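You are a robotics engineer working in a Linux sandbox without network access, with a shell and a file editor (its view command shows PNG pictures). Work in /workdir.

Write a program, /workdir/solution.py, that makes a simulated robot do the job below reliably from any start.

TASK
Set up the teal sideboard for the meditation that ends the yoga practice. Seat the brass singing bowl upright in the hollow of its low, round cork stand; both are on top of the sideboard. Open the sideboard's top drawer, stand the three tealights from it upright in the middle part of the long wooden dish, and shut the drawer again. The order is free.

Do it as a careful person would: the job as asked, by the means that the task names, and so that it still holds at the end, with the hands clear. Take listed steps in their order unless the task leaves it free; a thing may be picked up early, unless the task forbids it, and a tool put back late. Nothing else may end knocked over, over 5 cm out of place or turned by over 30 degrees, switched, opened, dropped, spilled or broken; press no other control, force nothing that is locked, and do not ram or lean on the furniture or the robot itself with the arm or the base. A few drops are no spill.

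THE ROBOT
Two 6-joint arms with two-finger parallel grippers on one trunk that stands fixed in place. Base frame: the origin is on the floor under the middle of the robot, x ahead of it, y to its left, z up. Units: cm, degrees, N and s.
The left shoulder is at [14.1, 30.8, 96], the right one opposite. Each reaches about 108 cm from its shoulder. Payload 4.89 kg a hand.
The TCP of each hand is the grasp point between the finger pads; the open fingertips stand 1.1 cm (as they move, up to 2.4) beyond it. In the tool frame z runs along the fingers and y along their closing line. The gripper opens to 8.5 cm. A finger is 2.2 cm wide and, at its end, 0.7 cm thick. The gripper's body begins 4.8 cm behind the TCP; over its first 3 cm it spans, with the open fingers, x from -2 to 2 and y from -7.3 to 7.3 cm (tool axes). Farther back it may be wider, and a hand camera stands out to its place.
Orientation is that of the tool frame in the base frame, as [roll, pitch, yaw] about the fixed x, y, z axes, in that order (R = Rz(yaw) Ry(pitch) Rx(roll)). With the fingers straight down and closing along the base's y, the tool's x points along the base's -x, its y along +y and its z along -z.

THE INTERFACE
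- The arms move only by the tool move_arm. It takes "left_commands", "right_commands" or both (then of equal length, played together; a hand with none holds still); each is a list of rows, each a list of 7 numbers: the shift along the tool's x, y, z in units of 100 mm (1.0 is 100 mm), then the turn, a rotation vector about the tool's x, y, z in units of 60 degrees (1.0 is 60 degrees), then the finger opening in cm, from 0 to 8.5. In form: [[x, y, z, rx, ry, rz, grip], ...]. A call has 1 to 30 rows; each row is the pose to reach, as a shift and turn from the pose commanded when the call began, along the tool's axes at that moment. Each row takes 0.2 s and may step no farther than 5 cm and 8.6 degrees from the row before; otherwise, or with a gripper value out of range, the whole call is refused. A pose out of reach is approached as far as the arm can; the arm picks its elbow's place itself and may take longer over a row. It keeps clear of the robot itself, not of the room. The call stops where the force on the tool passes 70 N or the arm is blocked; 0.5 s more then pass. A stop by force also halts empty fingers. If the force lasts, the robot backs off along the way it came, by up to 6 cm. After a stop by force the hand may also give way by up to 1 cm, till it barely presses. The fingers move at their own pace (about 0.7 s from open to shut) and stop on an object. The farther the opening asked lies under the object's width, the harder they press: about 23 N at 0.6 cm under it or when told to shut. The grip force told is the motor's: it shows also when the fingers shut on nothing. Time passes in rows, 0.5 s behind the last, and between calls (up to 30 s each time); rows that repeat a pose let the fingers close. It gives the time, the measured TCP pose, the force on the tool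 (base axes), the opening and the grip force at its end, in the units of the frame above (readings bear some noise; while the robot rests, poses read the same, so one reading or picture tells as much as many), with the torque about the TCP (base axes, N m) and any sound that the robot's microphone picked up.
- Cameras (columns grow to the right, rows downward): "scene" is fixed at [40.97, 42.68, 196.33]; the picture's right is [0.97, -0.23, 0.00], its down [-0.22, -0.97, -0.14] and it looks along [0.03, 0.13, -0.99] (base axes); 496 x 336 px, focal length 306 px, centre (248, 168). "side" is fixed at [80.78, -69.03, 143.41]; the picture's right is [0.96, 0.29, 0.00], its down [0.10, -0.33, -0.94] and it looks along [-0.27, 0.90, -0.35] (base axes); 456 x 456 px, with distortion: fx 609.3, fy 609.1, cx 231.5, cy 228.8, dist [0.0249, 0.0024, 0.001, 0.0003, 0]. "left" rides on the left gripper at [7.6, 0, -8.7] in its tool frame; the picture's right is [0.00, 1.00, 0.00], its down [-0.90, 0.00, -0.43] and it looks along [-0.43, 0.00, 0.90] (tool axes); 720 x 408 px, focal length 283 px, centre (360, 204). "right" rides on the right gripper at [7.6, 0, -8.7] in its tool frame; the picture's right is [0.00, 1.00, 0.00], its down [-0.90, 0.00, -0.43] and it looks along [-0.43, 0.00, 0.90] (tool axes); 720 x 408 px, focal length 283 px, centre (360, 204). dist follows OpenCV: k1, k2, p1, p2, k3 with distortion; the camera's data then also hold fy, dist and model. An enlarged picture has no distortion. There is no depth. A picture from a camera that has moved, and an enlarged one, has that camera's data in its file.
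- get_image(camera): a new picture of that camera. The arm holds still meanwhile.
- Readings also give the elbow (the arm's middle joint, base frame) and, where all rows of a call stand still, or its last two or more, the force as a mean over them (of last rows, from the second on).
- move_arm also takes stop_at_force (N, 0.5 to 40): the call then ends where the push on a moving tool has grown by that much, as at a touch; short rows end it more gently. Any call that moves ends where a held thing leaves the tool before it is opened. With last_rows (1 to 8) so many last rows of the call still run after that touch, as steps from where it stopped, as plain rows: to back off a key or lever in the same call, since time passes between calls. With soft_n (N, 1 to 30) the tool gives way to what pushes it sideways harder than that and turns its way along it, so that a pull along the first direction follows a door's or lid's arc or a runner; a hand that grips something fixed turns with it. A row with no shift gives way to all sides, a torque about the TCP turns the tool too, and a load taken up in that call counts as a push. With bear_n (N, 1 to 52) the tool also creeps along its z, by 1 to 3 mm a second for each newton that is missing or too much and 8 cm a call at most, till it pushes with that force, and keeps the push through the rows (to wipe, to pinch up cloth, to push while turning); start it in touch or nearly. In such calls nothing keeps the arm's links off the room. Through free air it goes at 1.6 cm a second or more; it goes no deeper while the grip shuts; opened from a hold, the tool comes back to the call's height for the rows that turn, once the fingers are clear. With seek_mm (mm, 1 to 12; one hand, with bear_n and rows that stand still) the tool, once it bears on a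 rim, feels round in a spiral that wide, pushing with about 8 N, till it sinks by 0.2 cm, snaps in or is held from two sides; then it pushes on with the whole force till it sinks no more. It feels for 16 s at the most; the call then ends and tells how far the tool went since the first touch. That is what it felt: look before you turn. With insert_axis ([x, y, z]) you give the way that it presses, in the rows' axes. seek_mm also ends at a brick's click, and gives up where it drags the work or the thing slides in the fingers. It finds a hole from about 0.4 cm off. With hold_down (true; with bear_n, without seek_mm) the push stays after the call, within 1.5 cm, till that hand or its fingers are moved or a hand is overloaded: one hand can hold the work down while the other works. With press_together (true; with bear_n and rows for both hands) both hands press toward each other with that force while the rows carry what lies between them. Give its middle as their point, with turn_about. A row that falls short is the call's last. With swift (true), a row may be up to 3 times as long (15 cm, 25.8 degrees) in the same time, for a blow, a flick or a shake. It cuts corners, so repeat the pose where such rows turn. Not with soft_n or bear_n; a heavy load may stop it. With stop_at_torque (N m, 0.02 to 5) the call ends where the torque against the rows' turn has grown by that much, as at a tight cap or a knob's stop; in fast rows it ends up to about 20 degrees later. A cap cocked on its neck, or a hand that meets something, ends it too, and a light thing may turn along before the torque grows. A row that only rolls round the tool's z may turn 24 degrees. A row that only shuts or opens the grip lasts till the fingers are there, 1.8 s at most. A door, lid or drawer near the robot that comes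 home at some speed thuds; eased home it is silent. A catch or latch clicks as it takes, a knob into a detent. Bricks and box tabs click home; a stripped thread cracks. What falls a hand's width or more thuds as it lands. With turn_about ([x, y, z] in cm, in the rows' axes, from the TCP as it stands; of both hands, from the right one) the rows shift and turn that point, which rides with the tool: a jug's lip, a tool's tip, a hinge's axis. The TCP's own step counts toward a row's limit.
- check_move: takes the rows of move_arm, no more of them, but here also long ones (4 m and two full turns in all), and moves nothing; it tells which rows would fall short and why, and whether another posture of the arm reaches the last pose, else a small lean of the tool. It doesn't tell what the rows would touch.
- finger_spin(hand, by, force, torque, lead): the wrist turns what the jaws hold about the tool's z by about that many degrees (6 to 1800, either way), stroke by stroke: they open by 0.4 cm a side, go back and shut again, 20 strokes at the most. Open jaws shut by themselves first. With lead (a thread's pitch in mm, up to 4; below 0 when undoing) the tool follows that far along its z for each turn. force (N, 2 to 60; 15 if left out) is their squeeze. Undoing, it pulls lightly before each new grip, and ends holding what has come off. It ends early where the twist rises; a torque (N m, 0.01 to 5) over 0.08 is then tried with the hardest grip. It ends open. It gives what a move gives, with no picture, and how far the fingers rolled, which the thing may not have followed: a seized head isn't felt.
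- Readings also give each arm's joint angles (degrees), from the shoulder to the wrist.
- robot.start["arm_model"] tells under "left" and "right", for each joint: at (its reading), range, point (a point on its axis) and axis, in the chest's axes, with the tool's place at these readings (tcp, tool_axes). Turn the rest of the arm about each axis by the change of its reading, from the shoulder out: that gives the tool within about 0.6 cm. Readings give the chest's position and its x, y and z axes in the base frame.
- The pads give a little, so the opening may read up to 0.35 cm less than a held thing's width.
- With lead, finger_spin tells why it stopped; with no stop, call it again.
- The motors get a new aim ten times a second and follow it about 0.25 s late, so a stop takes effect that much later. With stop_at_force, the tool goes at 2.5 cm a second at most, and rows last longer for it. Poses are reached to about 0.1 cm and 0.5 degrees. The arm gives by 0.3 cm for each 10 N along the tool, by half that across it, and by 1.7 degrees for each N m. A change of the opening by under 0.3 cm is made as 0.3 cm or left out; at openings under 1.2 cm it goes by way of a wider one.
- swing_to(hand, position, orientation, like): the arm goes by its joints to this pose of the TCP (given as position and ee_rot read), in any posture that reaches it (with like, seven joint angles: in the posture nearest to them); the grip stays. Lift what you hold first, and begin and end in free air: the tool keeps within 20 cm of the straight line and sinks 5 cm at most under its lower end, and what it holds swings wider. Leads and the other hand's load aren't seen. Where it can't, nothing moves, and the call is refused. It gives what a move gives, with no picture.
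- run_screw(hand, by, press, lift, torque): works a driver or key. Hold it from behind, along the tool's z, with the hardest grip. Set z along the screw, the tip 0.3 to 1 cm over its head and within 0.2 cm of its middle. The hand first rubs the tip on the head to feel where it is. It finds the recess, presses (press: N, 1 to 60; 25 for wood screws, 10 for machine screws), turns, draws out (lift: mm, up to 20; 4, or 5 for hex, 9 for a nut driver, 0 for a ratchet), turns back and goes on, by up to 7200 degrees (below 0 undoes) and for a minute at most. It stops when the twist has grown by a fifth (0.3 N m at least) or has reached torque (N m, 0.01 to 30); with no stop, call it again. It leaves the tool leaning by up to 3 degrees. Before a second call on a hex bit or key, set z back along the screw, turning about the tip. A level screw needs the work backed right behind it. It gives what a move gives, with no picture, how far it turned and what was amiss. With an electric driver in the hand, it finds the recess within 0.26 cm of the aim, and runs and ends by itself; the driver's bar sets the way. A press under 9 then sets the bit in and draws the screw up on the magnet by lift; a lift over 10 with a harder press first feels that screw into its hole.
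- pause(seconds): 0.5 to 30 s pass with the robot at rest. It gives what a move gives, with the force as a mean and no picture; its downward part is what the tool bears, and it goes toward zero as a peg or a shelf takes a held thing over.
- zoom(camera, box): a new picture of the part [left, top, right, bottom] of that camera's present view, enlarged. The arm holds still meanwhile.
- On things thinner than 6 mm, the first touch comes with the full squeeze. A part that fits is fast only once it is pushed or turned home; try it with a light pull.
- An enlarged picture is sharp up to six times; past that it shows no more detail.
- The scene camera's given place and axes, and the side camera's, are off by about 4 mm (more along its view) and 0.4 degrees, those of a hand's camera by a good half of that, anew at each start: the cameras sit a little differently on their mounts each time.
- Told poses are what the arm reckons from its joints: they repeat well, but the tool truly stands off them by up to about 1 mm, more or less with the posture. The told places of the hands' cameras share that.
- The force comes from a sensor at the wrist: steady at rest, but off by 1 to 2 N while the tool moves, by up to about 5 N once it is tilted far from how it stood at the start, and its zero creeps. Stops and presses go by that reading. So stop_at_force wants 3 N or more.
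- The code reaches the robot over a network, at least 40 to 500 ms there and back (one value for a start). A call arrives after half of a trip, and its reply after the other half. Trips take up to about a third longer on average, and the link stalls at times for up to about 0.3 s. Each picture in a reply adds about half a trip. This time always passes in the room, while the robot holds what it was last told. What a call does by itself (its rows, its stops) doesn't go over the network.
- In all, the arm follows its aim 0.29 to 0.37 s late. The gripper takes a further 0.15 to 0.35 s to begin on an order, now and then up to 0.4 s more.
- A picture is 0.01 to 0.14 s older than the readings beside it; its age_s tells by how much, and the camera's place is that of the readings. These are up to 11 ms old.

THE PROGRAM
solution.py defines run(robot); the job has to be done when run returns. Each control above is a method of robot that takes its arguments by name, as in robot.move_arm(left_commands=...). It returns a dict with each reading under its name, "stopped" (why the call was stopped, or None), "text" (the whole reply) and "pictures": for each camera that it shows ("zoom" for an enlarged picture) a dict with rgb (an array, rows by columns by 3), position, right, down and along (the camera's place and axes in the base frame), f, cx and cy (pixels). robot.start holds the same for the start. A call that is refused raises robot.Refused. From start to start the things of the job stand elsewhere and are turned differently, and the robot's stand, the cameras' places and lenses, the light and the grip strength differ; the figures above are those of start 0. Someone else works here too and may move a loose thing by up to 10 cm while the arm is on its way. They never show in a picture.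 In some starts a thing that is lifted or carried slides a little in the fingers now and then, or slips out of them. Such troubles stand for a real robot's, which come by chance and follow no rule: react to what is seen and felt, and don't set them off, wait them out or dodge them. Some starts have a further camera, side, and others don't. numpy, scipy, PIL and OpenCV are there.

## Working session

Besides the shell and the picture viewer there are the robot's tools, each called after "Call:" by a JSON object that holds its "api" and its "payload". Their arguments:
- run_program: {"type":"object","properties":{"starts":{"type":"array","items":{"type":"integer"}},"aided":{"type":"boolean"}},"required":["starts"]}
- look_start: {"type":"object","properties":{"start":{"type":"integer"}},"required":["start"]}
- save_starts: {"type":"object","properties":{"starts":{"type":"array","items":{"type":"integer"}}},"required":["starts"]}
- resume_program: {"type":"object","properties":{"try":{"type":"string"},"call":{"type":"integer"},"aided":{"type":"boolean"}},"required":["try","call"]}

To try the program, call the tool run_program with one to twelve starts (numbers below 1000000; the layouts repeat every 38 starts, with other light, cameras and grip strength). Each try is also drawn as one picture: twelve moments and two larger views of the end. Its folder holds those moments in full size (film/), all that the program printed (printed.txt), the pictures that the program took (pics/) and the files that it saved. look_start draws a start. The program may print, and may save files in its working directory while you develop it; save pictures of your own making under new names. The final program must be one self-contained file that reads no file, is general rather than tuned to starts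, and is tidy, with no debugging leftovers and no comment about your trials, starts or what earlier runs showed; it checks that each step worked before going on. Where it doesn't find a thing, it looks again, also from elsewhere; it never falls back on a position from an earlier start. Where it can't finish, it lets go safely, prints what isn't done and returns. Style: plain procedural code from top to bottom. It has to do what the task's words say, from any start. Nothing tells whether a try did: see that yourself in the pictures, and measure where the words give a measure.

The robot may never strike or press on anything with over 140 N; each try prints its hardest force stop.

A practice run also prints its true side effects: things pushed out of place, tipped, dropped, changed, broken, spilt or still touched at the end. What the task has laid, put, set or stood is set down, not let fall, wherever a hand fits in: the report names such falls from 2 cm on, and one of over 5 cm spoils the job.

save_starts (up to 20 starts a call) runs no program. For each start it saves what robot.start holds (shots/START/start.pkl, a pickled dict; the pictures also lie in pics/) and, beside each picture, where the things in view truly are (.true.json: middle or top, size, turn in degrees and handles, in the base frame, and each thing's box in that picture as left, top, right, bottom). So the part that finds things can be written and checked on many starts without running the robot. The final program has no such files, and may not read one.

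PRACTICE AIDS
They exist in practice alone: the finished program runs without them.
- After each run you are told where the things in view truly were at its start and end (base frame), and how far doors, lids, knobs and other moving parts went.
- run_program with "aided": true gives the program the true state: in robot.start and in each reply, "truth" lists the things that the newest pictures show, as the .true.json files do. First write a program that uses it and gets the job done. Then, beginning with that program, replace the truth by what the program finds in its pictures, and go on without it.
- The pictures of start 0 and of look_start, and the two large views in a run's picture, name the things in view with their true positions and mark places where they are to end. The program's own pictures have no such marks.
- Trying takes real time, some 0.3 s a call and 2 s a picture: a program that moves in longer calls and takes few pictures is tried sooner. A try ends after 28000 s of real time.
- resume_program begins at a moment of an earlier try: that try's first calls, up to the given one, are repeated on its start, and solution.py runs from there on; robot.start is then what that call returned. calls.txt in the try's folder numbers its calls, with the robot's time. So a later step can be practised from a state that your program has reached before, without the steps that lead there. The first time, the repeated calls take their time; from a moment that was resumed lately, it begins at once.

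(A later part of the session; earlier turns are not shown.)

```bash
cd /workdir && sed -n 74,220p runs/033_start307/trace.txt | cut -c1-230; ls runs/033_start307 runs/033_start307/film; cat runs/033_start307/*.txt | grep -i -E "side effect|fell|drop" | head
```

```text
   F dish [78.36, 0.57, 95.55, -90.25, 0.0, 0.0] ERR [-0.07, 0.16, -0.25]
55 t 137.2 r 5 [77.91, 6.56, 100.1, 179.8, -15.0, -0.3] uv (13.94, 16.59) F [1.7, 0.6, 0.0] w 3.8 {} 
56 t 139.9 r 10 [77.93, 6.59, 96.08, 179.9, -14.9, 0.2] uv (13.96, 16.62) F [1.8, 1.2, -0.3] w 3.8 {'stop_at_force': 4} 
57 look lower_into_dish/stand_one_light
   F dish [78.29, 0.61, 95.55, -90.24, 0.0, 0.0] ERR [-0.11, 0.09, -0.24]
58 t 144.4 r 20 [77.93, 6.57, 94.04, 179.9, -14.9, 0.2] uv (13.96, 16.6) F [2.2, 0.7, 1.6] w 3.8 {'stop_at_force': 3.5} stopped in row 19 (right hand): the force on the tool changed by as much as was asked; the commanded pose now 
59 t 146.0 r 2 [77.93, 6.57, 94.04, 179.9, -14.9, 0.2] uv (13.96, 16.6) F [1.8, 0.4, 0.2] w 4.76 {} 
60 t 147.8 r 5 [77.91, 6.51, 96.06, 179.9, -14.9, 0.2] uv (13.94, 16.54) F [1.6, 0.6, -0.7] w 4.76 {} 
61 t 150.0 r 7 [77.86, 6.49, 103.94, 179.9, -14.9, 0.2] uv (13.89, 16.52) F [2.0, 0.6, -0.2] w 4.76 {} 
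62 look stand_one_light/stand_lights
   F dish [78.29, 0.63, 95.55, -90.31, 0.0, 0.0] ERR [-0.13, 0.09, -0.31]
   F lights [[78.59, 6.61, 92.95]] ERR [[0.19, 0.11]] true [([78.4, 6.5, 92.1], 0)]
63 t 152.7 r 8 [59.95, 6.56, 103.94, 179.9, -15.0, 0.2] uv (-4.02, 16.6) F [2.0, 0.4, 0.0] w 4.76 {} 
64 t 156.9 r 17 [55.98, -1.73, 101.92, 89.7, -20.0, 0.0] uv (-7.99, 8.31) F [0.5, 1.0, -0.2] w 8.52 {} 
65 t 161.1 r 17 [52.02, -10.08, 99.98, -0.1, -25.4, 0.1] uv (-11.95, -0.04) F [-0.1, 1.5, -0.1] w 8.52 {} 
66 look look_into_drawer/loose_lights
   F lights [[47.23, -10.75, 76.05]] ERR [[0.23, -0.05]] true [([47.0, -10.7, 75.3], 0)]
67 t 167.1 r 8 [48.0, -10.46, 100.05, 30.0, -34.6, -0.2] uv (-15.97, -0.42) F [-1.1, 1.5, -0.3] w 0.0 {} 
68 t 169.5 r 8 [48.03, -10.41, 89.63, 30.3, -35.0, 0.2] uv (-15.94, -0.37) F [-1.4, 1.9, -0.4] w 0.0 {} 
69 t 171.1 r 4 [47.99, -10.51, 89.63, 29.6, -35.3, -0.2] uv (-15.98, -0.47) F [-1.2, 1.4, -1.3] w 0.0 {} 
70 t 176.1 r 21 [48.09, -10.43, 79.63, 30.5, -35.0, 0.3] uv (-15.88, -0.39) F [-1.4, 1.6, -0.7] w 0.0 {'stop_at_force': 4} 
71 t 178.6 r 12 [48.12, -10.42, 78.73, 30.5, -34.9, 0.3] uv (-15.85, -0.38) F [-1.6, 1.3, -0.4] w 0.0 {'stop_at_force': 3.5} stopped in row 10 (right hand): the force on the tool changed by as much as was asked; the commanded pose
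72 t 180.2 r 4 [48.12, -10.42, 78.72, 30.5, -35.0, 0.3] uv (-15.85, -0.38) F [-2.4, 0.6, 2.3] w 0.0 {} 
73 t 181.4 r 12 [48.41, -10.38, 78.73, 30.5, -34.8, 0.3] uv (-15.56, -0.34) F [0.1, 1.9, 1.7] w 0.0 {'stop_at_force': 12} stopped in row 3 (right hand): the force on the tool changed by as much as was asked; the commanded pose now
74 t 183.3 r 6 [48.35, -10.41, 81.55, 30.5, -34.9, 0.3] uv (-15.62, -0.37) F [-2.2, 1.2, -0.3] w 0.0 {} 
75 t 186.3 r 11 [48.24, -10.39, 99.99, 30.5, -34.9, 0.3] uv (-15.73, -0.35) F [-1.7, 1.4, -0.7] w 0.0 {} 
76 t 188.9 r 9 [52.0, -10.02, 100.0, -0.2, -24.7, -0.1] uv (-11.97, 0.02) F [-0.8, 1.3, -0.3] w 8.52 {} 
77 look look_into_drawer/loose_lights
   F lights [[47.34, -10.73, 76.05]] ERR [[0.24, -0.03]] true [([47.1, -10.7, 75.3], 0)]
78 t 194.6 r 8 [48.28, -10.53, 100.07, 20.0, -35.2, -14.9] uv (-15.69, -0.49) F [-2.1, 0.6, -1.1] w 0.0 {} 
79 t 196.9 r 8 [48.22, -10.59, 89.72, 19.9, -35.3, -15.0] uv (-15.75, -0.55) F [-1.7, 0.6, -0.4] w 0.0 {} 
80 t 198.5 r 4 [48.21, -10.59, 89.73, 19.7, -34.8, -15.3] uv (-15.76, -0.55) F [-1.7, 1.2, -1.0] w 0.0 {} 
81 t 203.7 r 22 [48.29, -10.5, 79.75, 20.3, -34.8, -15.0] uv (-15.68, -0.46) F [-2.0, 1.2, -0.8] w 0.0 {'stop_at_force': 4} 
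82 t 206.2 r 12 [48.31, -10.5, 78.75, 20.3, -34.8, -15.0] uv (-15.66, -0.46) F [-1.9, 1.4, -0.4] w 0.0 {'stop_at_force': 3.5} stopped in row 10 (right hand): the force on the tool changed by as much as was asked; the commanded pos
83 t 207.8 r 4 [48.31, -10.5, 78.74, 20.3, -34.8, -15.0] uv (-15.66, -0.46) F [-2.4, 1.4, 1.9] w 0.0 {} 
84 t 210.9 r 12 [52.6, -9.81, 78.63, 20.3, -34.7, -15.0] uv (-11.37, 0.23) F [-2.0, 1.4, -0.7] w 0.0 {'stop_at_force': 12} 
85 t 212.9 r 6 [52.62, -9.83, 81.62, 20.3, -34.7, -15.0] uv (-11.35, 0.21) F [-2.5, 1.1, -1.4] w 0.0 {} 
86 t 215.9 r 11 [52.67, -9.81, 100.02, 20.3, -34.7, -15.0] uv (-11.3, 0.23) F [-2.7, 1.4, -1.4] w 0.0 {} 
87 t 218.3 r 8 [51.99, -10.1, 99.99, 0.3, -25.4, 0.3] uv (-11.98, -0.06) F [-0.4, 1.3, -0.5] w 8.52 {} 
88 look look_into_drawer/loose_lights
   F lights [[47.78, -10.65, 76.05]] ERR [[0.28, 0.05]] true [([47.5, -10.7, 75.3], 0)]
89 t 223.6 r 4 [48.19, -10.59, 99.94, -0.1, -24.5, 0.0] uv (-15.78, -0.55) F [-0.6, 0.4, -1.1] w 0.0 {} 
90 t 225.9 r 8 [48.17, -10.64, 89.73, -0.0, -25.2, 0.1] uv (-15.8, -0.6) F [-1.0, 2.0, -0.1] w 0.0 {} 
91 t 227.5 r 4 [48.17, -10.65, 89.75, -0.0, -25.2, 0.1] uv (-15.8, -0.61) F [-1.0, 1.9, -0.3] w 0.0 {} 
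92 t 232.7 r 22 [48.24, -10.6, 79.64, -0.3, -24.9, -0.6] uv (-15.73, -0.56) F [-1.1, 1.6, -0.5] w 0.0 {'stop_at_force': 4} 
93 t 235.3 r 12 [48.24, -10.58, 78.77, -0.3, -24.9, -0.6] uv (-15.73, -0.54) F [-1.1, 1.9, 0.7] w 0.0 {'stop_at_force': 3.5} stopped in row 10 (right hand): the force on the tool changed by as much as was asked; the commanded pose
94 t 236.9 r 4 [48.23, -10.59, 78.77, -0.3, -24.9, -0.6] uv (-15.74, -0.55) F [-2.0, 1.3, 3.0] w 0.0 {} 
95 t 240.1 r 12 [52.21, -9.98, 78.6, -0.3, -24.9, -0.6] uv (-11.76, 0.06) F [-0.8, 1.7, -0.2] w 0.0 {'stop_at_force': 12} 
96 t 242.1 r 6 [52.19, -9.97, 81.64, -0.3, -24.9, -0.6] uv (-11.78, 0.07) F [-1.0, 1.6, -0.7] w 0.0 {} 
97 t 245.1 r 11 [52.21, -10.05, 100.01, -0.3, -24.9, -0.6] uv (-11.76, -0.01) F [-0.9, 1.7, -1.0] w 0.0 {} 
98 t 246.7 r 4 [52.01, -10.06, 100.02, -0.0, -25.3, 0.1] uv (-11.96, -0.02) F [-0.4, 1.8, -0.7] w 8.48 {} 
99 look look_into_drawer/loose_lights
   F lights [[48.91, -10.53, 76.05]] ERR [[0.11, 0.07]] true [([48.8, -10.6, 75.3], 0)]
100 t 251.7 r 18 [50.64, -10.34, 99.96, 90.1, -5.0, -0.4] uv (-13.33, -0.3) F [0.3, 1.0, -0.4] w 5.0 {} 
101 t 256.3 r 18 [49.39, -10.53, 100.03, -179.8, 15.3, 0.1] uv (-14.58, -0.49) F [0.0, 1.6, -0.9] w 5.0 {} 
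102 t 258.9 r 9 [49.34, -10.46, 87.07, 179.8, 14.9, 0.0] uv (-14.63, -0.42) F [-1.0, 1.0, -0.2] w 5.0 {} 
103 t 262.3 r 12 [49.38, -10.55, 80.69, 179.8, 14.9, 0.0] uv (-14.59, -0.51) F [-0.2, 2.2, 0.3] w 5.0 {'stop_at_force': 5} 
104 look light_near/take_light
   F lights [[48.84, -10.52, 76.05]] ERR [[0.04, 0.08]] true [([48.8, -10.6, 75.3], 0)]
105 t 263.7 r 2 [49.3, -10.51, 79.66, -179.6, 14.8, -0.0] uv (-14.67, -0.47) F [0.0, 1.8, -0.6] w 5.0 {'stop_at_force': 5} 
106 t 266.9 r 12 [49.28, -10.5, 77.08, 179.9, 15.4, -0.1] uv (-14.69, -0.46) F [0.0, 1.6, -0.1] w 5.0 {'stop_at_force': 4} 
107 look light_near/take_light
   F lights [[48.83, -10.5, 76.05]] ERR [[0.03, 0.1]] true [([48.8, -10.6, 75.3], 0)]
108 t 269.6 r 2 [49.28, -10.5, 77.07, 179.9, 15.3, -0.1] uv (-14.69, -0.46) F [0.0, 1.6, 0.0] w 3.8 {} 
109 t 272.9 r 13 [49.19, -10.51, 99.99, 179.9, 15.3, -0.1] uv (-14.78, -0.47) F [0.1, 1.5, -0.8] w 3.8 {} 
110 t 276.9 r 16 [52.64, -10.25, 100.0, 90.1, 15.1, 0.0] uv (-11.33, -0.21) F [0.8, 1.0, 0.2] w 3.8 {} 
111 t 281.0 r 16 [55.9, -10.07, 100.01, -0.5, 15.0, 0.1] uv (-8.07, -0.03) F [1.2, 0.5, -0.4] w 3.8 {} 
112 t 283.8 r 10 [77.87, 0.58, 103.99, -0.4, 15.0, 0.1] uv (13.9, 10.61) F [1.9, 1.3, -0.9] w 3.8 {} 
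113 look lower_into_dish/stand_one_light
   F dish [78.22, 0.59, 95.55, -90.39, 0.0, 0.0] ERR [-0.09, 0.02, -0.39]
114 t 285.8 r 5 [77.79, -5.5, 100.07, -0.3, 14.9, -0.2] uv (13.82, 4.53) F [2.2, 1.3, 0.3] w 3.76 {} 
115 t 287.4 r 4 [77.79, -5.38, 99.95, -0.4, 15.0, 0.1] uv (13.82, 4.65) F [1.2, 1.5, -0.5] w 3.76 {} 
116 t 290.0 r 9 [77.74, -5.45, 96.0, -0.4, 15.0, 0.2] uv (13.77, 4.58) F [2.0, 1.5, 0.0] w 3.76 {'stop_at_force': 4} 
117 look lower_into_dish/stand_one_light
   F dish [78.2, 0.57, 95.55, -90.31, 0.0, 0.0] ERR [-0.07, -0.0, -0.31]
118 t 294.2 r 20 [77.76, -5.43, 94.23, -0.4, 15.1, 0.2] uv (13.79, 4.6) F [1.9, 1.3, 0.2] w 3.76 {'stop_at_force': 3.5} stopped in row 17 (right hand): the force on the tool changed by as much as was asked; the commanded pose now 
119 t 295.8 r 2 [77.76, -5.44, 94.23, -0.4, 15.1, 0.2] uv (13.79, 4.59) F [1.7, 1.2, -0.2] w 4.72 {} 
120 t 297.6 r 5 [77.74, -5.43, 96.18, -0.4, 15.1, 0.2] uv (13.77, 4.6) F [2.1, 1.4, -0.1] w 4.76 {} 
121 t 299.7 r 7 [77.7, -5.44, 104.01, -0.4, 15.1, 0.2] uv (13.73, 4.59) F [1.0, 1.8, -0.4] w 4.76 {} 
122 look stand_one_light/stand_lights
   F dish [78.26, 0.56, 95.55, -90.6, 0.0, 0.0] ERR [-0.06, 0.06, -0.6]
   F lights [[78.19, -5.48, 92.95], [78.67, 6.55, 92.95]] ERR [[0.19, 0.02], [0.27, 0.05]] true [([78.0, -5.5, 92.1], 0), ([78.4, 6.5, 92.1], 0)]
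123 t 302.5 r 8 [59.95, -5.37, 104.0, -0.3, 15.2, -0.2] uv (-4.02, 4.67) F [1.8, 1.4, -1.1] w 4.76 {} 
124 t 305.0 r 9 [51.96, -10.01, 100.02, -0.1, -24.9, 0.1] uv (-12.01, 0.03) F [-1.6, 1.6, -0.3] w 8.52 {} 
125 look look_into_drawer/loose_lights
   F lights [] ERR  true []
126 t 308.0 r 9 [45.94, -10.02, 99.98, -0.2, 14.8, 0.2] uv (-18.03, 0.02) F [2.2, 1.0, 0.2] w 8.52 {} 
127 look look_into_drawer/loose_lights
   F lights [] ERR [] true [([66.2, -2.9, 91.4], 0)]
128 t 310.4 r 5 [45.92, -10.02, 103.98, -0.2, 14.8, 0.2] uv (-18.05, 0.02) F [1.7, 1.7, -0.3] w 8.52 {} 
129 t 313.5 r 12 [63.95, -4.88, 129.97, 0.1, 17.8, -0.2] uv (-0.02, 5.16) F [1.7, 1.3, -0.6] w 8.52 {} 
130 look overview/loose_lights
   F lights [[79.31, 6.77, 92.15], [78.8, -5.54, 92.15], [66.36, -2.93, 92.15]] ERR [[0.91, 0.27], [0.8, -0.04], [0.16, -0.03]] true [([66.2, -2.9, 91.4], 0), ([78.0, -5.5, 92.1], 0), ([78.4, 6.5, 92.1], 0)]
131 t 317.2 r 10 [66.9, -2.96, 103.31, 0.1, -14.8, -0.0] uv (2.93, 7.08) F [-0.4, 1.8, -0.3] w 5.04 {} 
132 t 320.6 r 12 [66.83, -2.92, 96.73, 0.1, -14.7, -0.0] uv (2.86, 7.12) F [-0.6, 1.3, -0.1] w 5.04 {'stop_at_force': 5} 
133 look light_near/take_light
   F lights [[66.19, -2.91, 92.15]] ERR [[-0.01, -0.01]] true [([66.2, -2.9, 91.4], 0)]
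134 t 322.0 r 2 [66.63, -2.88, 95.77, 0.1, -15.2, 0.2] uv (2.66, 7.16) F [-0.1, 1.1, -0.2] w 5.04 {'stop_at_force': 5} 
135 t 325.1 r 12 [66.6, -2.93, 93.22, 0.1, -15.2, 0.2] uv (2.63, 7.11) F [0.0, 1.0, -0.4] w 5.04 {'stop_at_force': 4} 
136 look light_near/take_light
   F lights [[66.2, -2.86, 92.15]] ERR [[-0.0, 0.04]] true [([66.2, -2.9, 91.4], 0)]
137 t 327.6 r 2 [66.6, -2.93, 93.25, -0.0, -14.9, -0.3] uv (2.63, 7.11) F [0.3, 1.1, -0.9] w 3.76 {} 
138 t 329.5 r 6 [66.63, -2.94, 99.97, -0.0, -14.9, -0.3] uv (2.66, 7.1) F [-0.1, 2.1, -1.2] w 3.76 {} 
139 t 331.3 r 5 [59.98, -2.94, 99.94, -0.0, -14.9, -0.3] uv (-3.99, 7.1) F [-0.1, 1.6, -1.0] w 3.76 {} 
140 t 335.3 r 16 [60.0, -1.19, 102.0, 89.8, -14.9, -0.0] uv (-3.97, 8.85) F [0.1, 1.2, -1.3] w 3.76 {} 
141 t 339.2 r 16 [59.95, 0.6, 104.01, 179.3, -15.1, 0.0] uv (-4.02, 10.64) F [1.6, 0.7, -0.5] w 3.76 {} 
142 t 341.6 r 8 [77.85, 0.51, 103.98, 179.3, -15.1, 0.0] uv (13.88, 10.54) F [1.5, 1.4, -0.8] w 3.76 {} 
143 look lower_into_dish/stand_one_light
   F dish [78.32, 0.61, 95.55, -90.24, 0.0, 0.0] ERR [-0.11, 0.12, -0.24]
144 t 343.5 r 4 [77.88, 0.73, 100.03, 179.8, -15.1, 0.0] uv (13.91, 10.76) F [2.1, 1.7, -0.1] w 3.76 {} 
145 t 346.0 r 9 [77.95, 0.61, 96.03, 179.7, -14.7, -0.1] uv (13.98, 10.64) F [1.9, 1.0, -0.2] w 3.76 {'stop_at_force': 4} 
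146 look lower_into_dish/stand_one_light
   F dish [78.31, 0.56, 95.55, -90.18, 0.0, 0.0] ERR [-0.06, 0.11, -0.18]
147 t 350.4 r 19 [77.95, 0.58, 94.02, 179.7, -14.7, -0.1] uv (13.98, 10.61) F [2.0, 0.7, 0.6] w 3.76 {'stop_at_force': 3.5} stopped in row 18 (right hand): the force on the tool changed by as much as was asked; the commanded pose 
148 t 352.0 r 2 [77.95, 0.58, 94.01, 179.7, -14.7, -0.1] uv (13.98, 10.61) F [2.0, 0.7, -0.4] w 4.72 {} 
149 t 353.8 r 5 [77.9, 0.61, 95.96, 179.7, -14.7, -0.1] uv (13.93, 10.64) F [1.7, 1.1, -1.0] w 4.76 {} 
150 t 355.9 r 7 [77.88, 0.57, 104.02, 179.7, -14.7, -0.1] uv (13.91, 10.6) F [1.8, 0.9, -1.2] w 4.76 {} 
151 look stand_one_light/stand_lights
   F dish [78.32, 0.59, 95.55, -90.26, 0.0, 0.0] ERR [-0.09, 0.12, -0.26]
   F lights [[78.39, 0.63, 92.95], [78.11, -5.41, 92.95], [78.58, 6.6, 92.95]] ERR [[0.09, 0.03], [0.11, 0.09], [0.18, 0.1]] true [([78.3, 0.6, 92.1], 0), ([78.0, -5.5, 92.1], 0), ([78.4, 6.5, 92.1], 0)]
152 t 358.8 r 8 [60.0, 0.59, 112.01, 179.7, -14.8, -0.2] uv (-3.97, 10.63) F [1.6, 1.2, -1.3] w 4.76 {} 
153 t 362.9 r 17 [54.48, -33.18, 118.59, 89.7, -7.6, -0.2] uv (-9.49, -23.14) F [0.0, 1.2, -0.8] w 4.72 {} 
154 t 367.1 r 17 [49.03, -67.07, 124.99, 0.0, -0.1, 0.0] uv (-14.95, -57.03) F [0.2, 2.0, -0.2] w 4.76 {} 
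155 t 372.7 l 24 [35.74, -10.02, 103.96, -0.1, 38.1, 0.1] uv (-28.23, 0.02) F [2.1, 1.5, -0.9] w 6.04 {} 
156 t 375.6 l 11 [35.66, -10.08, 86.26, -0.1, 38.1, -0.0] uv (-28.31, -0.04) F [2.6, 0.6, -0.9] w 6.04 {} 
157 look look_at_knob/slide_drawer
   F knob [40.75, -10.01, 80.0] ERR [-0.25, -0.01, 0.0]
158 t 377.4 l 4 [37.79, -9.99, 83.16, -0.1, 38.1, -0.0] uv (-26.18, 0.02) F [2.1, 1.3, -0.7] w 6.04 {} 
159 t 380.6 l 12 [40.23, -10.01, 79.98, -0.1, 37.6, 0.2] uv (-23.74, 0.0) F [2.2, 0.9, -0.9] w 6.04 {'stop_at_force': 6} 
160 t 382.2 l 2 [40.24, -10.04, 80.0, -0.1, 37.6, 0.1] uv (-23.73, -0.03) F [1.6, 0.4, -0.5] w 3.68 {} 
161 t 391.8 l 21 [61.77, -10.09, 79.96, 0.5, 37.6, 2.0] uv (-2.2, -0.06) F [-0.7, -2.5, -1.3] w 3.68 {'stop_at_force': 20, 'soft_n': 4} 
162 t 396.6 l 20 [63.25, -10.08, 79.92, 0.5, 37.5, 2.6] uv (-0.72, -0.04) F [-0.6, -2.7, -1.4] w 3.68 {'stop_at_force': 8} 
163 t 398.9 l 21 [63.56, -10.1, 79.96, 0.6, 37.6, 2.7] uv (-0.41, -0.06) F [1.9, 1.1, -1.2] w 3.68 {'stop_at_force': 8} stopped in row 9 (left hand): the force on the tool changed by as much as was asked; the commanded pose now li
164 t 400.5 l 2 [63.57, -10.0, 80.03, 0.6, 37.6, 2.7] uv (-0.4, 0.04) F [2.1, 1.1, -1.2] w 6.0 {} 
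165 t 402.9 l 8 [58.65, -10.36, 86.32, 0.6, 37.8, 2.5] uv (-5.32, -0.33) F [2.4, 1.1, -1.1] w 6.04 {} 
166 look look_at_knob/slide_drawer
   F knob [63.94, -10.06, 80.0] ERR [-0.26, -0.06, 0.0]
167 t 406.0 l 11 [58.68, -10.34, 104.01, 0.6, 37.7, 2.6] uv (-5.29, -0.31) F [2.5, 0.9, -1.3] w 6.04 {} 
168 t 409.2 l 12 [64.01, 10.0, 129.98, 0.0, 18.1, -0.2] uv (0.02, 20.04) F [0.4, 0.1, -0.7] w 8.52 {} 
169 look overview/seat_bowl
   F dish [78.08, 0.64, 95.55, -90.15, 0.0, 0.0] ERR [-0.14, -0.12, -0.15]
   F bowl [92.79, 30.35, 98.59, 0.0, -0.09, 3.53] ERR ([0.39, 0.25], 94.7, 0)
170 t 411.3 l 5 [59.98, 10.01, 129.95, -0.1, 18.1, -0.1] uv (-4.01, 20.04) F [1.2, 0.1, -0.8] w 8.52 {} 
171 t 415.3 l 16 [60.01, 12.13, 116.96, 72.4, -5.9, 0.2] uv (-3.98, 22.16) F [-0.3, -1.1, 0.4] w 8.52 {} 
172 t 419.2 l 16 [59.97, 14.03, 104.02, 145.0, -30.2, 0.3] uv (-4.03, 24.06) F [1.8, 0.3, -0.4] w 8.52 {} 
173 t 422.0 l 10 [87.72, 14.1, 104.02, 144.9, -29.8, -0.1] uv (23.72, 24.16) F [1.6, -0.2, -0.6] w 8.52 {} 
174 look confirm/ready_stand
runs/033_start307:
calls.txt
film
film.png
log.pkl
pics
printed.txt
solution.py
trace.txt

runs/033_start307/film:
00_0s.png
01_22s.png
02_52s.png
03_73s.png
04_99s.png
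05_132s.png
06_167s.png
07_208s.png
08_267s.png
09_331s.png
10_419s.png
11_509s.png
```

```bash
cd /workdir && cat src/a_head.py src/e_task.py
```

```text
"""Sets up the teal sideboard for meditation.

The top drawer is opened, its three tealights are stood in the wooden dish, the drawer is shut, and
the singing bowl is seated in its cork stand.

Lengths are in cm and angles in degrees. A pose is [x, y, z, heading, tilt, roll]: the heading runs
from the hand's camera to its fingers, and a tilt above zero points the fingers toward the heading.
"""
from itertools import product

import cv2
import numpy as np
from scipy.optimize import least_squares
from scipy.spatial.transform import Rotation

HANDS = ("left", "right")
UP = np.array([0.0, 0.0, 1.0])

# The furniture. Depths count from the shut drawer's knob into the sideboard.
TOP_Z = 90.5
FRAME_DEPTH = 36.3
KNOB_Z, KNOB_RADIUS = 80.0, 1.85
DRAWER_TRAVEL, DRAWER_FLOOR_Z, DRAWER_HALF_WIDTH = 24.0, 74.4, 13.0

# The things of the job.
LIGHT_RADIUS, LIGHT_HEIGHT = 1.9, 1.65
DISH_FLOOR_Z, DISH_RIM_Z, DISH_MIDDLE = 91.3, 95.55, 6.0
STAND_RADIUS, SEAT_Z, STAND_RIM_Z = 6.0, 91.45, 92.5
BOWL_RADIUS, BOWL_WALL_RADIUS, BOWL_HEIGHT, BOWL_WEIGHT = 7.75, 7.3, 8.2, 6.5

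# The hand's camera and the pale strip on the side of a wide open finger, in the tool frame.
CAMERA = np.array([7.6, 0.0, -8.7])
STRIP_Y, STRIP_Z = (4.38, 4.95), (-2.6, 0.92)

# The way of working.
KNOB_OPENING = 6.0
LIGHT_OPENING, LIGHT_SQUEEZE, LIGHT_HELD = 5.0, 2.9, 3.3
BOWL_OPENING, BOWL_HELD, BOWL_FIRM, BOWL_LIFT = 3.5, 0.12, 0.5, 6.5
CARRY_Z, CROSSING_Z, OVERVIEW_Z = 100.0, 104.0, 130.0
OVERVIEW_SIDES = (20, 35, 5)
UPRIGHT = 6.0
FREE_DEPTH, STAND_LEEWAY = FRAME_DEPTH - BOWL_RADIUS - 0.85, 4.4


class Setback(Exception):
    """A step did not work."""




# ---------------------------------------------------------------- the drawer

def drawer_hand(job):
    """The hand that can draw the knob all the way without folding its arm against the trunk."""
    wrist = spot(job, -DRAWER_TRAVEL - 15, 0, 0)
    return min(HANDS, key=lambda hand: abs(gap(job["arms"][hand]["base"], wrist) - 50))


def knob_pose(job, back=0.0):
    """The grasp of the knob, swung about the knob's axis as far as keeps the wrist off the other arm's shoulder."""
    hand, inward, drawn = drawer_hand(job), toward(job["yaw"]), spot(job, -DRAWER_TRAVEL - 0.5, 0, KNOB_Z)
    for swing in range(0, 35, 5):
        pose = turned(pose_at(drawn, job["yaw"], 38), (swing if hand == "right" else -swing) * inward, drawn)
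        if gap(backed(pose, 8 + job["arms"][hand]["tool"]), job["arms"][other_hand(hand)]["base"]) > 27.5:
            break
    return backed(shifted(pose, (DRAWER_TRAVEL - job["opened"]) * inward), back)


def look_into_drawer(robot, job, hand, depth, tilt):
    travel(robot, job, hand, pose_at(spot(job, depth, 0, CARRY_Z), job["yaw"], tilt), 8.5, CARRY_Z)
    view = look(robot, job, hand)
    job["opened"] = find_opening(view, job) or job["opened"]
    return view


def locate_knob(robot, job):
    hand = work_with(robot, job, drawer_hand(job))
    guess = job["knob"]
    for side, breadth in ((0, 8), (15, 25), (-15, 25)):
        travel(robot, job, hand, pose_at(spot(job, -20, side, CROSSING_Z), job["yaw"], 35), 8.5)
        knob = find_knob(look(robot, job, hand), job, guess, (breadth, 4))
        if knob is not None:
            job["knob"] = knob
            travel(robot, job, hand, knob_pose(job, 8), KNOB_OPENING)
            knob = find_knob(look(robot, job, hand), job, knob, (2, 2))
        job["knob"] = guess if knob is None else knob
        if knob is not None:
            return
    raise Setback("the top drawer's knob is not to be seen")


def look_at_knob(robot, job, hand):
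    """Notes how far the drawer stands open, by its knob or else from above. The knob's way also tells the sideboard's yaw."""
    knob = find_knob(look(robot, job, hand), job, spot(job, -job["opened"], 0, KNOB_Z), (3, 4))
    if knob is None:
        look_into_drawer(robot, job, hand, -12, -25)
        travel(robot, job, hand, knob_pose(job, 8), KNOB_OPENING)
        return
    if depth_of(job, knob) < -0.8 * DRAWER_TRAVEL:
        job["yaw"] += wrapped(bearing(job["knob"] - knob) - job["yaw"])
    job["opened"] = -depth_of(job, knob)


def slide_drawer(robot, job, opened):
    """Takes the knob, eases the drawer out or home until it meets its stop, and sees where it stands."""
    hand = work_with(robot, job, drawer_hand(job))
    if np.linalg.norm(where(job, hand)[:3] - knob_pose(job, 8)[:3]) > 3:
        travel(robot, job, hand, knob_pose(job, 8), KNOB_OPENING)
        look_at_knob(robot, job, hand)
    move(robot, job, hand, knob_pose(job, 4), KNOB_OPENING)
    move(robot, job, hand, knob_pose(job), pace=0.4, stop_at_force=6)
    if abs(grip(robot, job, hand, 0.0) - 2 * KNOB_RADIUS) < 0.5:
        begin, way = where(job, hand), opened - job["opened"]
        pull = -np.sign(way) * toward(job["yaw"])
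        try:
            if move(robot, job, hand, shifted(begin, max(abs(way) - 1.5, 0) * pull), pace=1.1, stop_at_force=20, soft_n=4):
                move(robot, job, hand, shifted(where(job, hand), 3 * pull), pace=0.08, stop_at_force=8)
        finally:
            job["opened"] += depth_of(job, begin) - depth_of(job, where(job, hand))
    grip(robot, job, hand, KNOB_OPENING)
    move(robot, job, hand, backed(where(job, hand), 8), pace=2)
    look_at_knob(robot, job, hand)
    if abs(job["opened"] - opened) > (1.5 if opened else 0.5):
        raise Setback(f"the drawer stands {job['opened']:.1f} cm open")


def open_drawer(robot, job):
    slide_drawer(robot, job, DRAWER_TRAVEL)


def shut_drawer(robot, job):
    slide_drawer(robot, job, 0.0)


# ---------------------------------------------------------------- the tealights

def dish_axes(job):
    return toward(job["dish"][3]), toward(job["dish"][3] + 90)


def dish_point(job, along, across=0.0):
    """The middle of the top of a tealight that stands in the dish."""
    return at_height(job["dish"][:3] + np.array([along, across]) @ dish_axes(job), DISH_FLOOR_Z + LIGHT_HEIGHT)


def in_slot(job, place):
    """Whether a tealight in the dish stands where one was set down."""
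    return any(abs(place[0] - slot) < 1.3 for slot in job["slots"]) and abs(place[1]) < 0.9


def stood_places(job):
    return [place for place in job["in dish"] if in_slot(job, place)]


def look_into_dish(robot, job, hand, view, expected):
    """Notes the tealights in the dish, along and across it. Looks again from elsewhere where fewer show than expected."""
    job["in dish"] = []
    for side in (None, side_of(job, job["dish"])):
        view = locate(robot, job, hand, "dish", view if side is None else overview(robot, job, hand, side))
        lights = find_lights(view, dish_point(job, 0), dish_axes(job), (14, 2.5))
        if len(lights) > len(job["in dish"]):
            job["in dish"] = [dish_axes(job) @ (light - job["dish"][:3]) for light in lights]
        if len(job["in dish"]) >= expected:
            return


def loose_lights(robot, job, hand):
    """Tealights that are still to be stood: those astray in the dish, else those in the drawer, else any on the top."""
    lights = [dish_point(job, *place) for place in job["in dish"] if not in_slot(job, place)]
    for depth, tilt in ((-12, -25), (-18, 15)):
        if not lights:
            view = look_into_drawer(robot, job, hand, depth, tilt)
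            middle = spot(job, 17.5 - job["opened"], 0, DRAWER_FLOOR_Z + LIGHT_HEIGHT)
            lights = find_lights(view, middle, level_axes(job), (12, DRAWER_HALF_WIDTH - 1))
    for side in (5, 20):
        if not lights:
            lights = find_lights(overview(robot, job, hand, side), spot(job, 17, 10, TOP_Z + LIGHT_HEIGHT), level_axes(job), (16, 22), 10, 0.75)
            lights = [light for light in lights if distances(light, [dish_block(job["dish"])]) > 0]
    return lights


def light_pose(light, heading, tilt):
    """The grasp of a tealight, given by the middle of its top, with the fingertips just off the ground."""
    along = tool_axes(pose_at(light, heading, tilt))[:, 2]
    tip_height = 0.25 + 1.1 * abs(np.sin(np.radians(tilt)))
    tip = light + (1.1 - LIGHT_HEIGHT) * UP + along * (1.1 - tip_height) / -along[2]
    return pose_at(tip - fingertip(2 * LIGHT_RADIUS) * along, heading, tilt)


def slot_pose(job, hand, along, tilt, offset):
    """The pose that stands a held tealight in the dish, fingers closing along it, and the lean that its reach asks for."""
    point, options = dish_point(job, along), []
    for turn in (90, -90):
        pose = pose_at(point, job["dish"][3] + turn, tilt)
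        pose = shifted(pose, -tool_axes(pose) @ offset)
        lean = lean_for(job, hand, shifted(pose, 2 * UP), 0.6)
        pose = turned(pose, lean, point - LIGHT_HEIGHT * UP)
        twist = abs(posture(job, hand, pose)[2])
        options.append((np.linalg.norm(lean) + (twist / 200 if twist < 165 else 90), pose))
    return min(options, key=lambda option: option[0])[::-1]


def free_slot(job):
    """The place along the dish's middle part that is farthest from the tealights already stood."""
    stood = [place[0] for place in stood_places(job)]
    return max(np.linspace(-DISH_MIDDLE, DISH_MIDDLE, 61), key=lambda along: min([abs(along - other) for other in stood], default=0))


def best_grasp(job, hand, light, others, tilts):
    """The roomiest grasp of a tealight that keeps it in the camera's sight, and how much room that leaves."""
    points = np.vstack([hand_points(LIGHT_OPENING), np.linspace(0.2, 0.9, 8)[:, None] * CAMERA])
    blocks, best = room_blocks(job, others), (-np.inf, -np.inf, None)
    for heading, tilt in product(np.arange(0, 360, 10) + job["yaw"], tilts):
        pose = light_pose(light, heading, tilt)
        if reachable(job, hand, pose, 1.0):
            room = clearance(pose, points, blocks)
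            score = min(room, 1.0) - abs(tilt) / 200 - abs(posture(job, hand, pose)[2]) / 2000
            if score > best[0]:
                best = (score, room, pose)
    return best[1:]


def light_near(robot, job, hand, light, tolerance):
    """Looks afresh at a tealight that the hand is about to work on; it has to be near its known place."""
    seen = find_lights(look(robot, job, hand), light, level_axes(job), (1.5, 1.5), 1)
    if not seen or gap(seen[0], light) > tolerance:
        raise Setback("the tealight is not where it was")
    return seen[0]


def drawing_stances(job, hand, point, blocks):
    """The best headings, tilts and rolls at which the shut fingertips reach a point in the drawer, with their merits."""
    points, stances = hand_points(0.0), []
    for heading, tilt, roll in product(np.arange(0, 360, 10) + job["yaw"], (-45, -35, -25, -10, 0, 25, 35, 45), (-40, -25, -15, 0, 15, 25, 40)):
        pose = touch_pose(point, heading, tilt, roll)
        if np.hypot(tilt, roll) > 20 and reachable(job, hand, pose, 0.8):
            room = arm_clearance(job, hand, pose, points, blocks)
            if room > -0.2:
                stances.append((min(room, 1.2) - abs(np.hypot(tilt, roll) - 35) / 100 - abs(roll) / 100, (heading, tilt, roll)))
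    return sorted(stances, reverse=True)


def draw_light_out(robot, job, hand, light, others):
    """Draws a tealight that stands too near the drawer's walls toward the drawer's middle."""
    places = [spot(job, depth - job["opened"], side, light[2]) for depth in (11, 13, 15, 17) for side in (-6, -3, 0, 3, 6)]
    way, points, blocks = np.linspace(0.3, 1, 6)[:, None], hand_points(0.0), room_blocks(job, others)
    point = light + 0.4 * toward(bearing(np.mean(places, axis=0) - light))
    best = (-np.inf, None, None)
    for (merit, stance), place, share in product(drawing_stances(job, hand, point, blocks), places, (1.0, 0.5)):
        shift = share * (place - light)
        crowding = max([0.0] + [5 - np.linalg.norm(light + way * shift - other, axis=1).min() for other in others])
        merit -= crowding + abs(gap(place, light) - 4) / 8 + (1 - share) * 0.8
        if merit > best[0]:
            poses = np.linspace(touch_pose(point, *stance), touch_pose(point + shift, *stance), 3)
            rooms = [min(arm_clearance(job, hand, pose, points, blocks), 1.0) for pose in poses]
            merit -= rooms[0] - min(rooms)
            if merit > best[0] and min(rooms) > -0.2 and passable(job, hand, poses):
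                best = (merit, poses[0], shift)
    _, pose, shift = best
    if pose is None:
        raise Setback("there is no room for the hand at the tealight")
    travel(robot, job, hand, shifted(pose, 11 * UP), 0.0, CARRY_Z)
    drag(robot, job, hand, pose, shift)


def take_light(robot, job, hand, light, pose):
    """Picks a tealight up and gives the middle of its top in the tool frame."""
    travel(robot, job, hand, shifted(pose, 10 * UP), LIGHT_OPENING, CARRY_Z)
    move(robot, job, hand, shifted(pose, 3.5 * UP), pace=0.6, stop_at_force=5)
    light = light_near(robot, job, hand, light, 1.0)
    pose = light_pose(light, pose[3], pose[4])
    move(robot, job, hand, shifted(pose, 2.5 * UP), stop_at_force=5)
    if not move(robot, job, hand, pose, pace=0.25, stop_at_force=4) and where(job, hand)[2] > pose[2] + 0.5:
        raise Setback("the hand met something on its way to the tealight")
    light_near(robot, job, hand, light, 0.5)
    if grip(robot, job, hand, LIGHT_SQUEEZE) < LIGHT_HELD:
        raise Setback("the fingers missed the tealight")
    job["held"], job["back"] = "light", where(job, hand)
    return tool_axes(pose).T @ (light - job["back"][:3])


def lower_into_dish(robot, job, hand, tilt, offset):
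    """Brings the held tealight down on the dish's floor; False where the dish had moved or something else was felt."""
    travel(robot, job, hand, leaned(job, hand, at_height(slot_pose(job, hand, 0, tilt, offset)[0], CROSSING_Z)), height=CARRY_Z)
    locate(robot, job, hand, "dish", look(robot, job, hand))
    goal, _ = slot_pose(job, hand, free_slot(job), tilt, offset)
    travel(robot, job, hand, leaned(job, hand, shifted(goal, 6 * UP)), height=CARRY_Z)
    if not move(robot, job, hand, shifted(goal, 2 * UP), pace=0.5, stop_at_force=4):
        return False
    seen = find_on_top(look(robot, job, hand), job, "dish")
    if seen is None or np.any(np.abs(dish_axes(job) @ (seen - job["dish"])[:3]) > (1.5, 0.6)):
        return False
    return set_down(robot, job, hand, goal[2] - 0.7) and where(job, hand)[2] < goal[2] + 1.4


def stand_one_light(robot, job, hand):
    """Carries a tealight to the dish or, where none can be grasped, draws one clear of the drawer's walls."""
    lights = loose_lights(robot, job, hand)
    if not lights:
        raise Setback("no further tealight is to be seen")
    leans = {tilt: slot_pose(job, hand, free_slot(job), tilt, UP)[1] for tilt in range(-15, 16, 5)}
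    tilts = [tilt for tilt, lean in leans.items() if lean < min(leans.values()) + 2]
    stood = [dish_point(job, *place) for place in stood_places(job)]
    others = [stood + [other for other in lights if other is not light] for light in lights]
    grasps = [best_grasp(job, hand, light, near, tilts) for light, near in zip(lights, others)]
    choice = int(np.argmax([room for room, _ in grasps]))
    light, (room, pose) = lights[choice], grasps[choice]
    awkward, job["tried"] = job["tried"] is not None and gap(job["tried"], light) < 1, light
    if light[2] < TOP_Z and (room < 0.5 or awkward):
        job["tried"] = None
        return draw_light_out(robot, job, hand, light, others[choice])
    if room < -0.2:
        raise Setback("there is no room for the hand at the tealight")
    offset = take_light(robot, job, hand, light, pose)
    rise(robot, job, hand, CARRY_Z)
    if light[2] < TOP_Z:
        move(robot, job, hand, pose_at(spot(job, -8, 0, CARRY_Z), slot_pose(job, hand, 0, pose[4], offset)[0][3], pose[4]))
    for _ in range(3):
        if lower_into_dish(robot, job, hand, pose[4], offset):
            job["slots"].append(free_slot(job))
            release(robot, job, hand)
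            return look_into_dish(robot, job, hand, look(robot, job, hand), len(stood) + 1)
        if not holding(job, hand):
            raise Setback("the tealight has left the fingers")
    raise Setback("the tealight does not come down in the dish")


def stand_lights(robot, job):
    hand = work_with(robot, job, nearest_hand(job, spot(job, -12, 0, 0), job["dish"]))
    look_into_dish(robot, job, hand, overview(robot, job, hand, side_of(job, job["dish"])), len(stood_places(job)))
    for _ in range(12):
        if len(stood_places(job)) < 3:
            if job["opened"] < DRAWER_TRAVEL - 2.5:
                open_drawer(robot, job)
            stand_one_light(robot, job, work_with(robot, job, hand))


# ---------------------------------------------------------------- the bowl

def rim_pose(bowl, heading, tilt):
    """The grasp of the bowl's wall, given the state of its rim."""
    axes = tool_axes(pose_at(bowl[:3], heading, tilt))
    return pose_at(placed(BOWL_WALL_RADIUS * axes[:, 1] - 1.7 * UP, bowl) - 0.53 * axes[:, 2], heading, tilt)


def seat_of(job):
    """The state of the seated bowl's rim."""
    return np.array([*job["stand"][:2], SEAT_Z + BOWL_HEIGHT, 0, 0, 0])


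def beside_stand(job):
    """The state of the bowl's rim at a place from which the hand's camera sees all of the stand."""
    return at_height(shifted(seat_of(job), 16 * toward(job["yaw"] + 100)), TOP_Z + BOWL_HEIGHT)


def far_stance(job, hand, poses_at, opening, blocks):
    """A heading and tilt that lean the hand away from the mirror and suit all of a step's poses."""
    points = hand_points(opening)
    for turn, tilt in sorted(product(range(-50, 51, 5), range(-20, -46, -5)), key=lambda s: abs(s[0]) / 2 + abs(s[1] + 30)):
        heading = job["yaw"] + 145 + turn
        poses = poses_at(heading, tilt)
        if passable(job, hand, poses) and all(clearance(pose, points, blocks) > 1.0 for pose in poses):
            return heading, tilt
    raise Setback("the place is out of reach")


def stand_shift(job):
    return -max(depth_of(job, job["stand"]) - job["free depth"], 0) * toward(job["yaw"])


def stand_poses(job, heading, tilt):
    """From where the hand sees the stand, where it touches it, and where it leaves it."""
    touch = touch_pose(job["stand"][:3] - toward(job["yaw"]), heading, tilt)
    return [pose_at(at_height(job["stand"][:3] + 8 * toward(heading), CROSSING_Z), heading, tilt),
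            touch, at_height(touch, CROSSING_Z), shifted(touch, stand_shift(job))]


def ready_stand(robot, job, hand):
    """The mirror's frame hangs too low for the seated bowl, so a stand close under it is drawn out a little."""
    for _ in range(5):
        stance = far_stance(job, hand, lambda heading, tilt: stand_poses(job, heading, tilt), 0.0,
                            furniture_blocks(job) + dish_blocks(job["dish"]) + bowl_blocks(job))
        travel(robot, job, hand, stand_poses(job, *stance)[0], 8.5)
        confirm(robot, job, hand, "stand", 4.0)
        job["free depth"] = max(job["free depth"], depth_of(job, job["stand"]) - STAND_LEEWAY)
        if depth_of(job, job["stand"]) < job["free depth"] + 0.35:
            return
        drag(robot, job, hand, stand_poses(job, *stance)[1], stand_shift(job))
        job["stand"] = shifted(job["stand"], stand_shift(job))
    raise Setback("the stand stays under the mirror's frame")


def bowl_tilt(job):
    return np.hypot(*job["bowl"][4:])


def take_bowl(robot, job, hand):
    """Pinches the bowl's wall and draws it from under the mirror's frame. Gives the way from the TCP to the middle of its rim."""
    job["bowl"][4:] = 0
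    heading, tilt = far_stance(job, hand, lambda heading, tilt: [rim_pose(shifted(rim, lift * UP), heading, tilt)
                                                                 for rim in (job["bowl"], seat_of(job)) for lift in (0, BOWL_LIFT + 0.5)],
                               BOWL_OPENING, furniture_blocks(job) + dish_blocks(job["dish"]))
    travel(robot, job, hand, shifted(rim_pose(job["bowl"], heading, tilt), 9 * UP), BOWL_OPENING)
    for height, tolerance in ((4.5, 3.0), (0.0, 1.0)):
        confirm(robot, job, hand, "bowl", tolerance)
        job["bowl"][4:] *= bowl_tilt(job) > UPRIGHT
        rim, pose = job["bowl"], rim_pose(job["bowl"], heading, tilt)
        move(robot, job, hand, at_height(pose, where(job, hand)[2]))
        if not move(robot, job, hand, shifted(pose, height * UP), pace=0.4, stop_at_force=4):
            raise Setback("the hand met something on its way to the bowl")
    seen = find_on_top(look(robot, job, hand), job, "bowl")
    if seen is None or gap(seen, rim) > 0.8:
        raise Setback("the bowl is not between the fingers")
    if grip(robot, job, hand, 0.0) < BOWL_HELD:
        raise Setback("the fingers missed the bowl")
    job["held"], job["back"] = "bowl", pose
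    way = depth_of(job, rim) - (FREE_DEPTH - 0.75)
    if way > 0 and gap(rim, job["stand"]) > STAND_RADIUS:
        move(robot, job, hand, shifted(pose, 0.3 * UP))
        job["back"] = shifted(pose, -way * toward(job["yaw"]))
        move(robot, job, hand, shifted(job["back"], 0.3 * UP), pace=0.5, stop_at_force=8)
    return rotation_of(rim).inv().apply(rim[:3] - pose[:3])


def carry_bowl(robot, job, hand, goal):
    if not move(robot, job, hand, goal, pace=0.8, stop_at_force=12):
        raise Setback("the bowl met something on its way" if holding(job, hand) else "the bowl has left the fingers")


def bring_bowl_beside_stand(robot, job, hand, to_rim):
    """Lifts the bowl, brings it upright beside the stand and gives the view that shows the stand in its place."""
    upright = turned(job["back"], [*-job["bowl"][4:], 0], job["back"][:3])
    aside = np.concatenate([beside_stand(job)[:3] - to_rim, upright[3:]])
    for goal in (at_height(where(job, hand), aside[2] + BOWL_LIFT), shifted(aside, BOWL_LIFT * UP)):
        carry_bowl(robot, job, hand, goal)
        if job["now"][hand + "_width"] < BOWL_FIRM:
            raise Setback("the bowl has slid in the fingers")
    if gap(job["bowl"], job["stand"]) < BOWL_RADIUS + STAND_RADIUS - 3:
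        job["back"] = aside
    job["bowl"], view = shifted(beside_stand(job), BOWL_LIFT * UP), look(robot, job, hand)
    stand = find_on_top(view, job, "stand")
    if stand is None:
        raise Setback("the stand is not where it was")
    if gap(stand, job["stand"]) > 0.6:
        job["stand"] = stand
    if depth_of(job, job["stand"]) > job["free depth"] + 0.7:
        raise Setback("the stand is too close to the mirror's frame")
    return view


def seating_pose(view, job, hand, to_rim):
    """The pose that has the bowl in the hollow, judged by a view of how far it has sagged or slid in the pinch."""
    pose = where(job, hand)
    guesses = [np.array([*(pose[:3] + to_rim - drop * UP), 0, 0, 0]) for drop in (0.3, 1.8)]
    fits = [fit_outline(view, brassy(view), [shape_of("bowl")], guess, [0.6, 0.6, 1, 0, 1, 1], 25, 0.12) for guess in guesses]
    rim, _, share = max(fits, key=lambda fit: fit[2])
    middle, seat_middle = (placed(-BOWL_HEIGHT / 2 * UP, state) for state in (rim if share > 0.5 else guesses[0], seat_of(job)))
    goal = shifted(pose, seat_middle - middle)
    return turned(goal, lean_for(job, hand, shifted(goal, 2 * UP), 0.2), seat_middle)


def lower_into_stand(robot, job, hand, goal):
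    """Lowers the bowl until the stand bears its weight; the hollow centres the two on each other."""
    if not move(robot, job, hand, shifted(goal, 2.0 * UP), pace=0.3, stop_at_force=5):
        raise Setback("the bowl does not come down in the stand")
    hanging = job["now"][hand + "_ft_force"][2]
    set_down(robot, job, hand, goal[2] - 0.8)
    while job["now"][hand + "_ft_force"][2] < hanging + BOWL_WEIGHT + 1.5:
        pose = where(job, hand)
        if pose[2] < goal[2] - 2.0 or not holding(job, hand):
            raise Setback("the stand does not take the bowl's weight")
        move(robot, job, hand, shifted(pose, -0.25 * UP))


def seat_bowl(robot, job):
    hand = work_with(robot, job, nearest_hand(job, job["bowl"], job["stand"]))
    view = overview(robot, job, hand, OVERVIEW_SIDES[0])
    for name in ("dish", "bowl"):
        locate(robot, job, hand, name, view)
    if gap(job["bowl"], job["stand"]) > BOWL_RADIUS + STAND_RADIUS - 3:
        ready_stand(robot, job, hand)
    to_rim = take_bowl(robot, job, hand)
    view = bring_bowl_beside_stand(robot, job, hand, to_rim)
    over = at_height(seating_pose(view, job, hand, to_rim), where(job, hand)[2])
    carry_bowl(robot, job, hand, shifted(over, -1.5 * toward(job["yaw"])))
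    seat, goal = seat_of(job), seating_pose(look(robot, job, hand), job, hand, to_rim)
    lower_into_stand(robot, job, hand, goal)
    release(robot, job, hand)
    rise(robot, job, hand, goal[2] + 9)
    job["bowl"] = seat
    confirm(robot, job, hand, "bowl", 1.5)
    if abs(job["bowl"][2] - seat[2]) > 0.5 or bowl_tilt(job) > UPRIGHT:
        raise Setback("the bowl does not sit upright in the hollow")
    job["seated"] = True


# ---------------------------------------------------------------- the whole job

def let_go(robot, job):
    """Puts back what the working hand holds, opens it and takes it clear."""
    hand = job["hand"]
    if holding(job, hand):
        try:
            height = CARRY_Z if job["held"] == "light" else job["back"][2] + BOWL_LIFT
            if gap(where(job, hand), job["back"]) > 0.5:
                travel(robot, job, hand, at_height(job["back"], height), height=height)
        except (Setback, robot.Refused):
            pass
        set_down(robot, job, hand, min(where(job, hand)[2], job["back"][2] + 2) - 3.5)
    release(robot, job, hand)


def attempt(robot, job, step, tries):
    for _ in range(tries):
        try:
            step(robot, job)
            return True
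        except (Setback, robot.Refused) as trouble:
            print(f"Setback: {trouble}.")
        try:
            let_go(robot, job)
        except (Setback, robot.Refused) as trouble:
            print(f"Setback: {trouble}.")
    return False


def inspect(robot, job):
    """A last look over the top, to see that the tealights and the bowl are still where they were put."""
    hand = work_with(robot, job, nearest_hand(job, job["dish"], job["stand"]))
    view = locate(robot, job, hand, "bowl", overview(robot, job, hand, OVERVIEW_SIDES[0]))
    job["seated"] = job["seated"] and gap(job["bowl"], job["stand"]) < 3.0
    look_into_dish(robot, job, hand, view, 3)


def retire(robot, job):
    for hand in (job["hand"], *HANDS):
        rest(robot, job, hand)


def left_undone(job):
    stood = len(stood_places(job))
    parts = {f"only {stood} of the 3 tealights stand in the dish's middle part": stood >= 3,
             "the top drawer is not shut": job["opened"] <= 0.5,
             "the singing bowl is not seated in its stand": job["seated"]}
    return [words for words, done in parts.items() if not done]


def run(robot):
    job = {"now": robot.start, "arms": {hand: arm_measures(robot.start, hand) for hand in HANDS}, "opening": dict.fromkeys(HANDS, 8.5),
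           "hand": "left", "held": None, "opened": 0.0, "slots": [], "in dish": [], "tried": None, "free depth": FREE_DEPTH, "seated": False}
    job["mounts"] = {hand: mount_error(view_of(robot.start["pictures"][hand]), where(job, hand)) for hand in HANDS}
    found = attempt(robot, job, survey, 2) and attempt(robot, job, locate_knob, 2)
    for _ in range(2):
        if found and left_undone(job):
            if len(stood_places(job)) < 3 and attempt(robot, job, open_drawer, 3):
                attempt(robot, job, stand_lights, 6)
            if job["opened"] > 0.5:
                attempt(robot, job, shut_drawer, 3)
            if not job["seated"]:
                attempt(robot, job, seat_bowl, 5)
            attempt(robot, job, inspect, 2)
    attempt(robot, job, retire, 2)
    for words in left_undone(job):
        print(f"Not done: {words}.")
```

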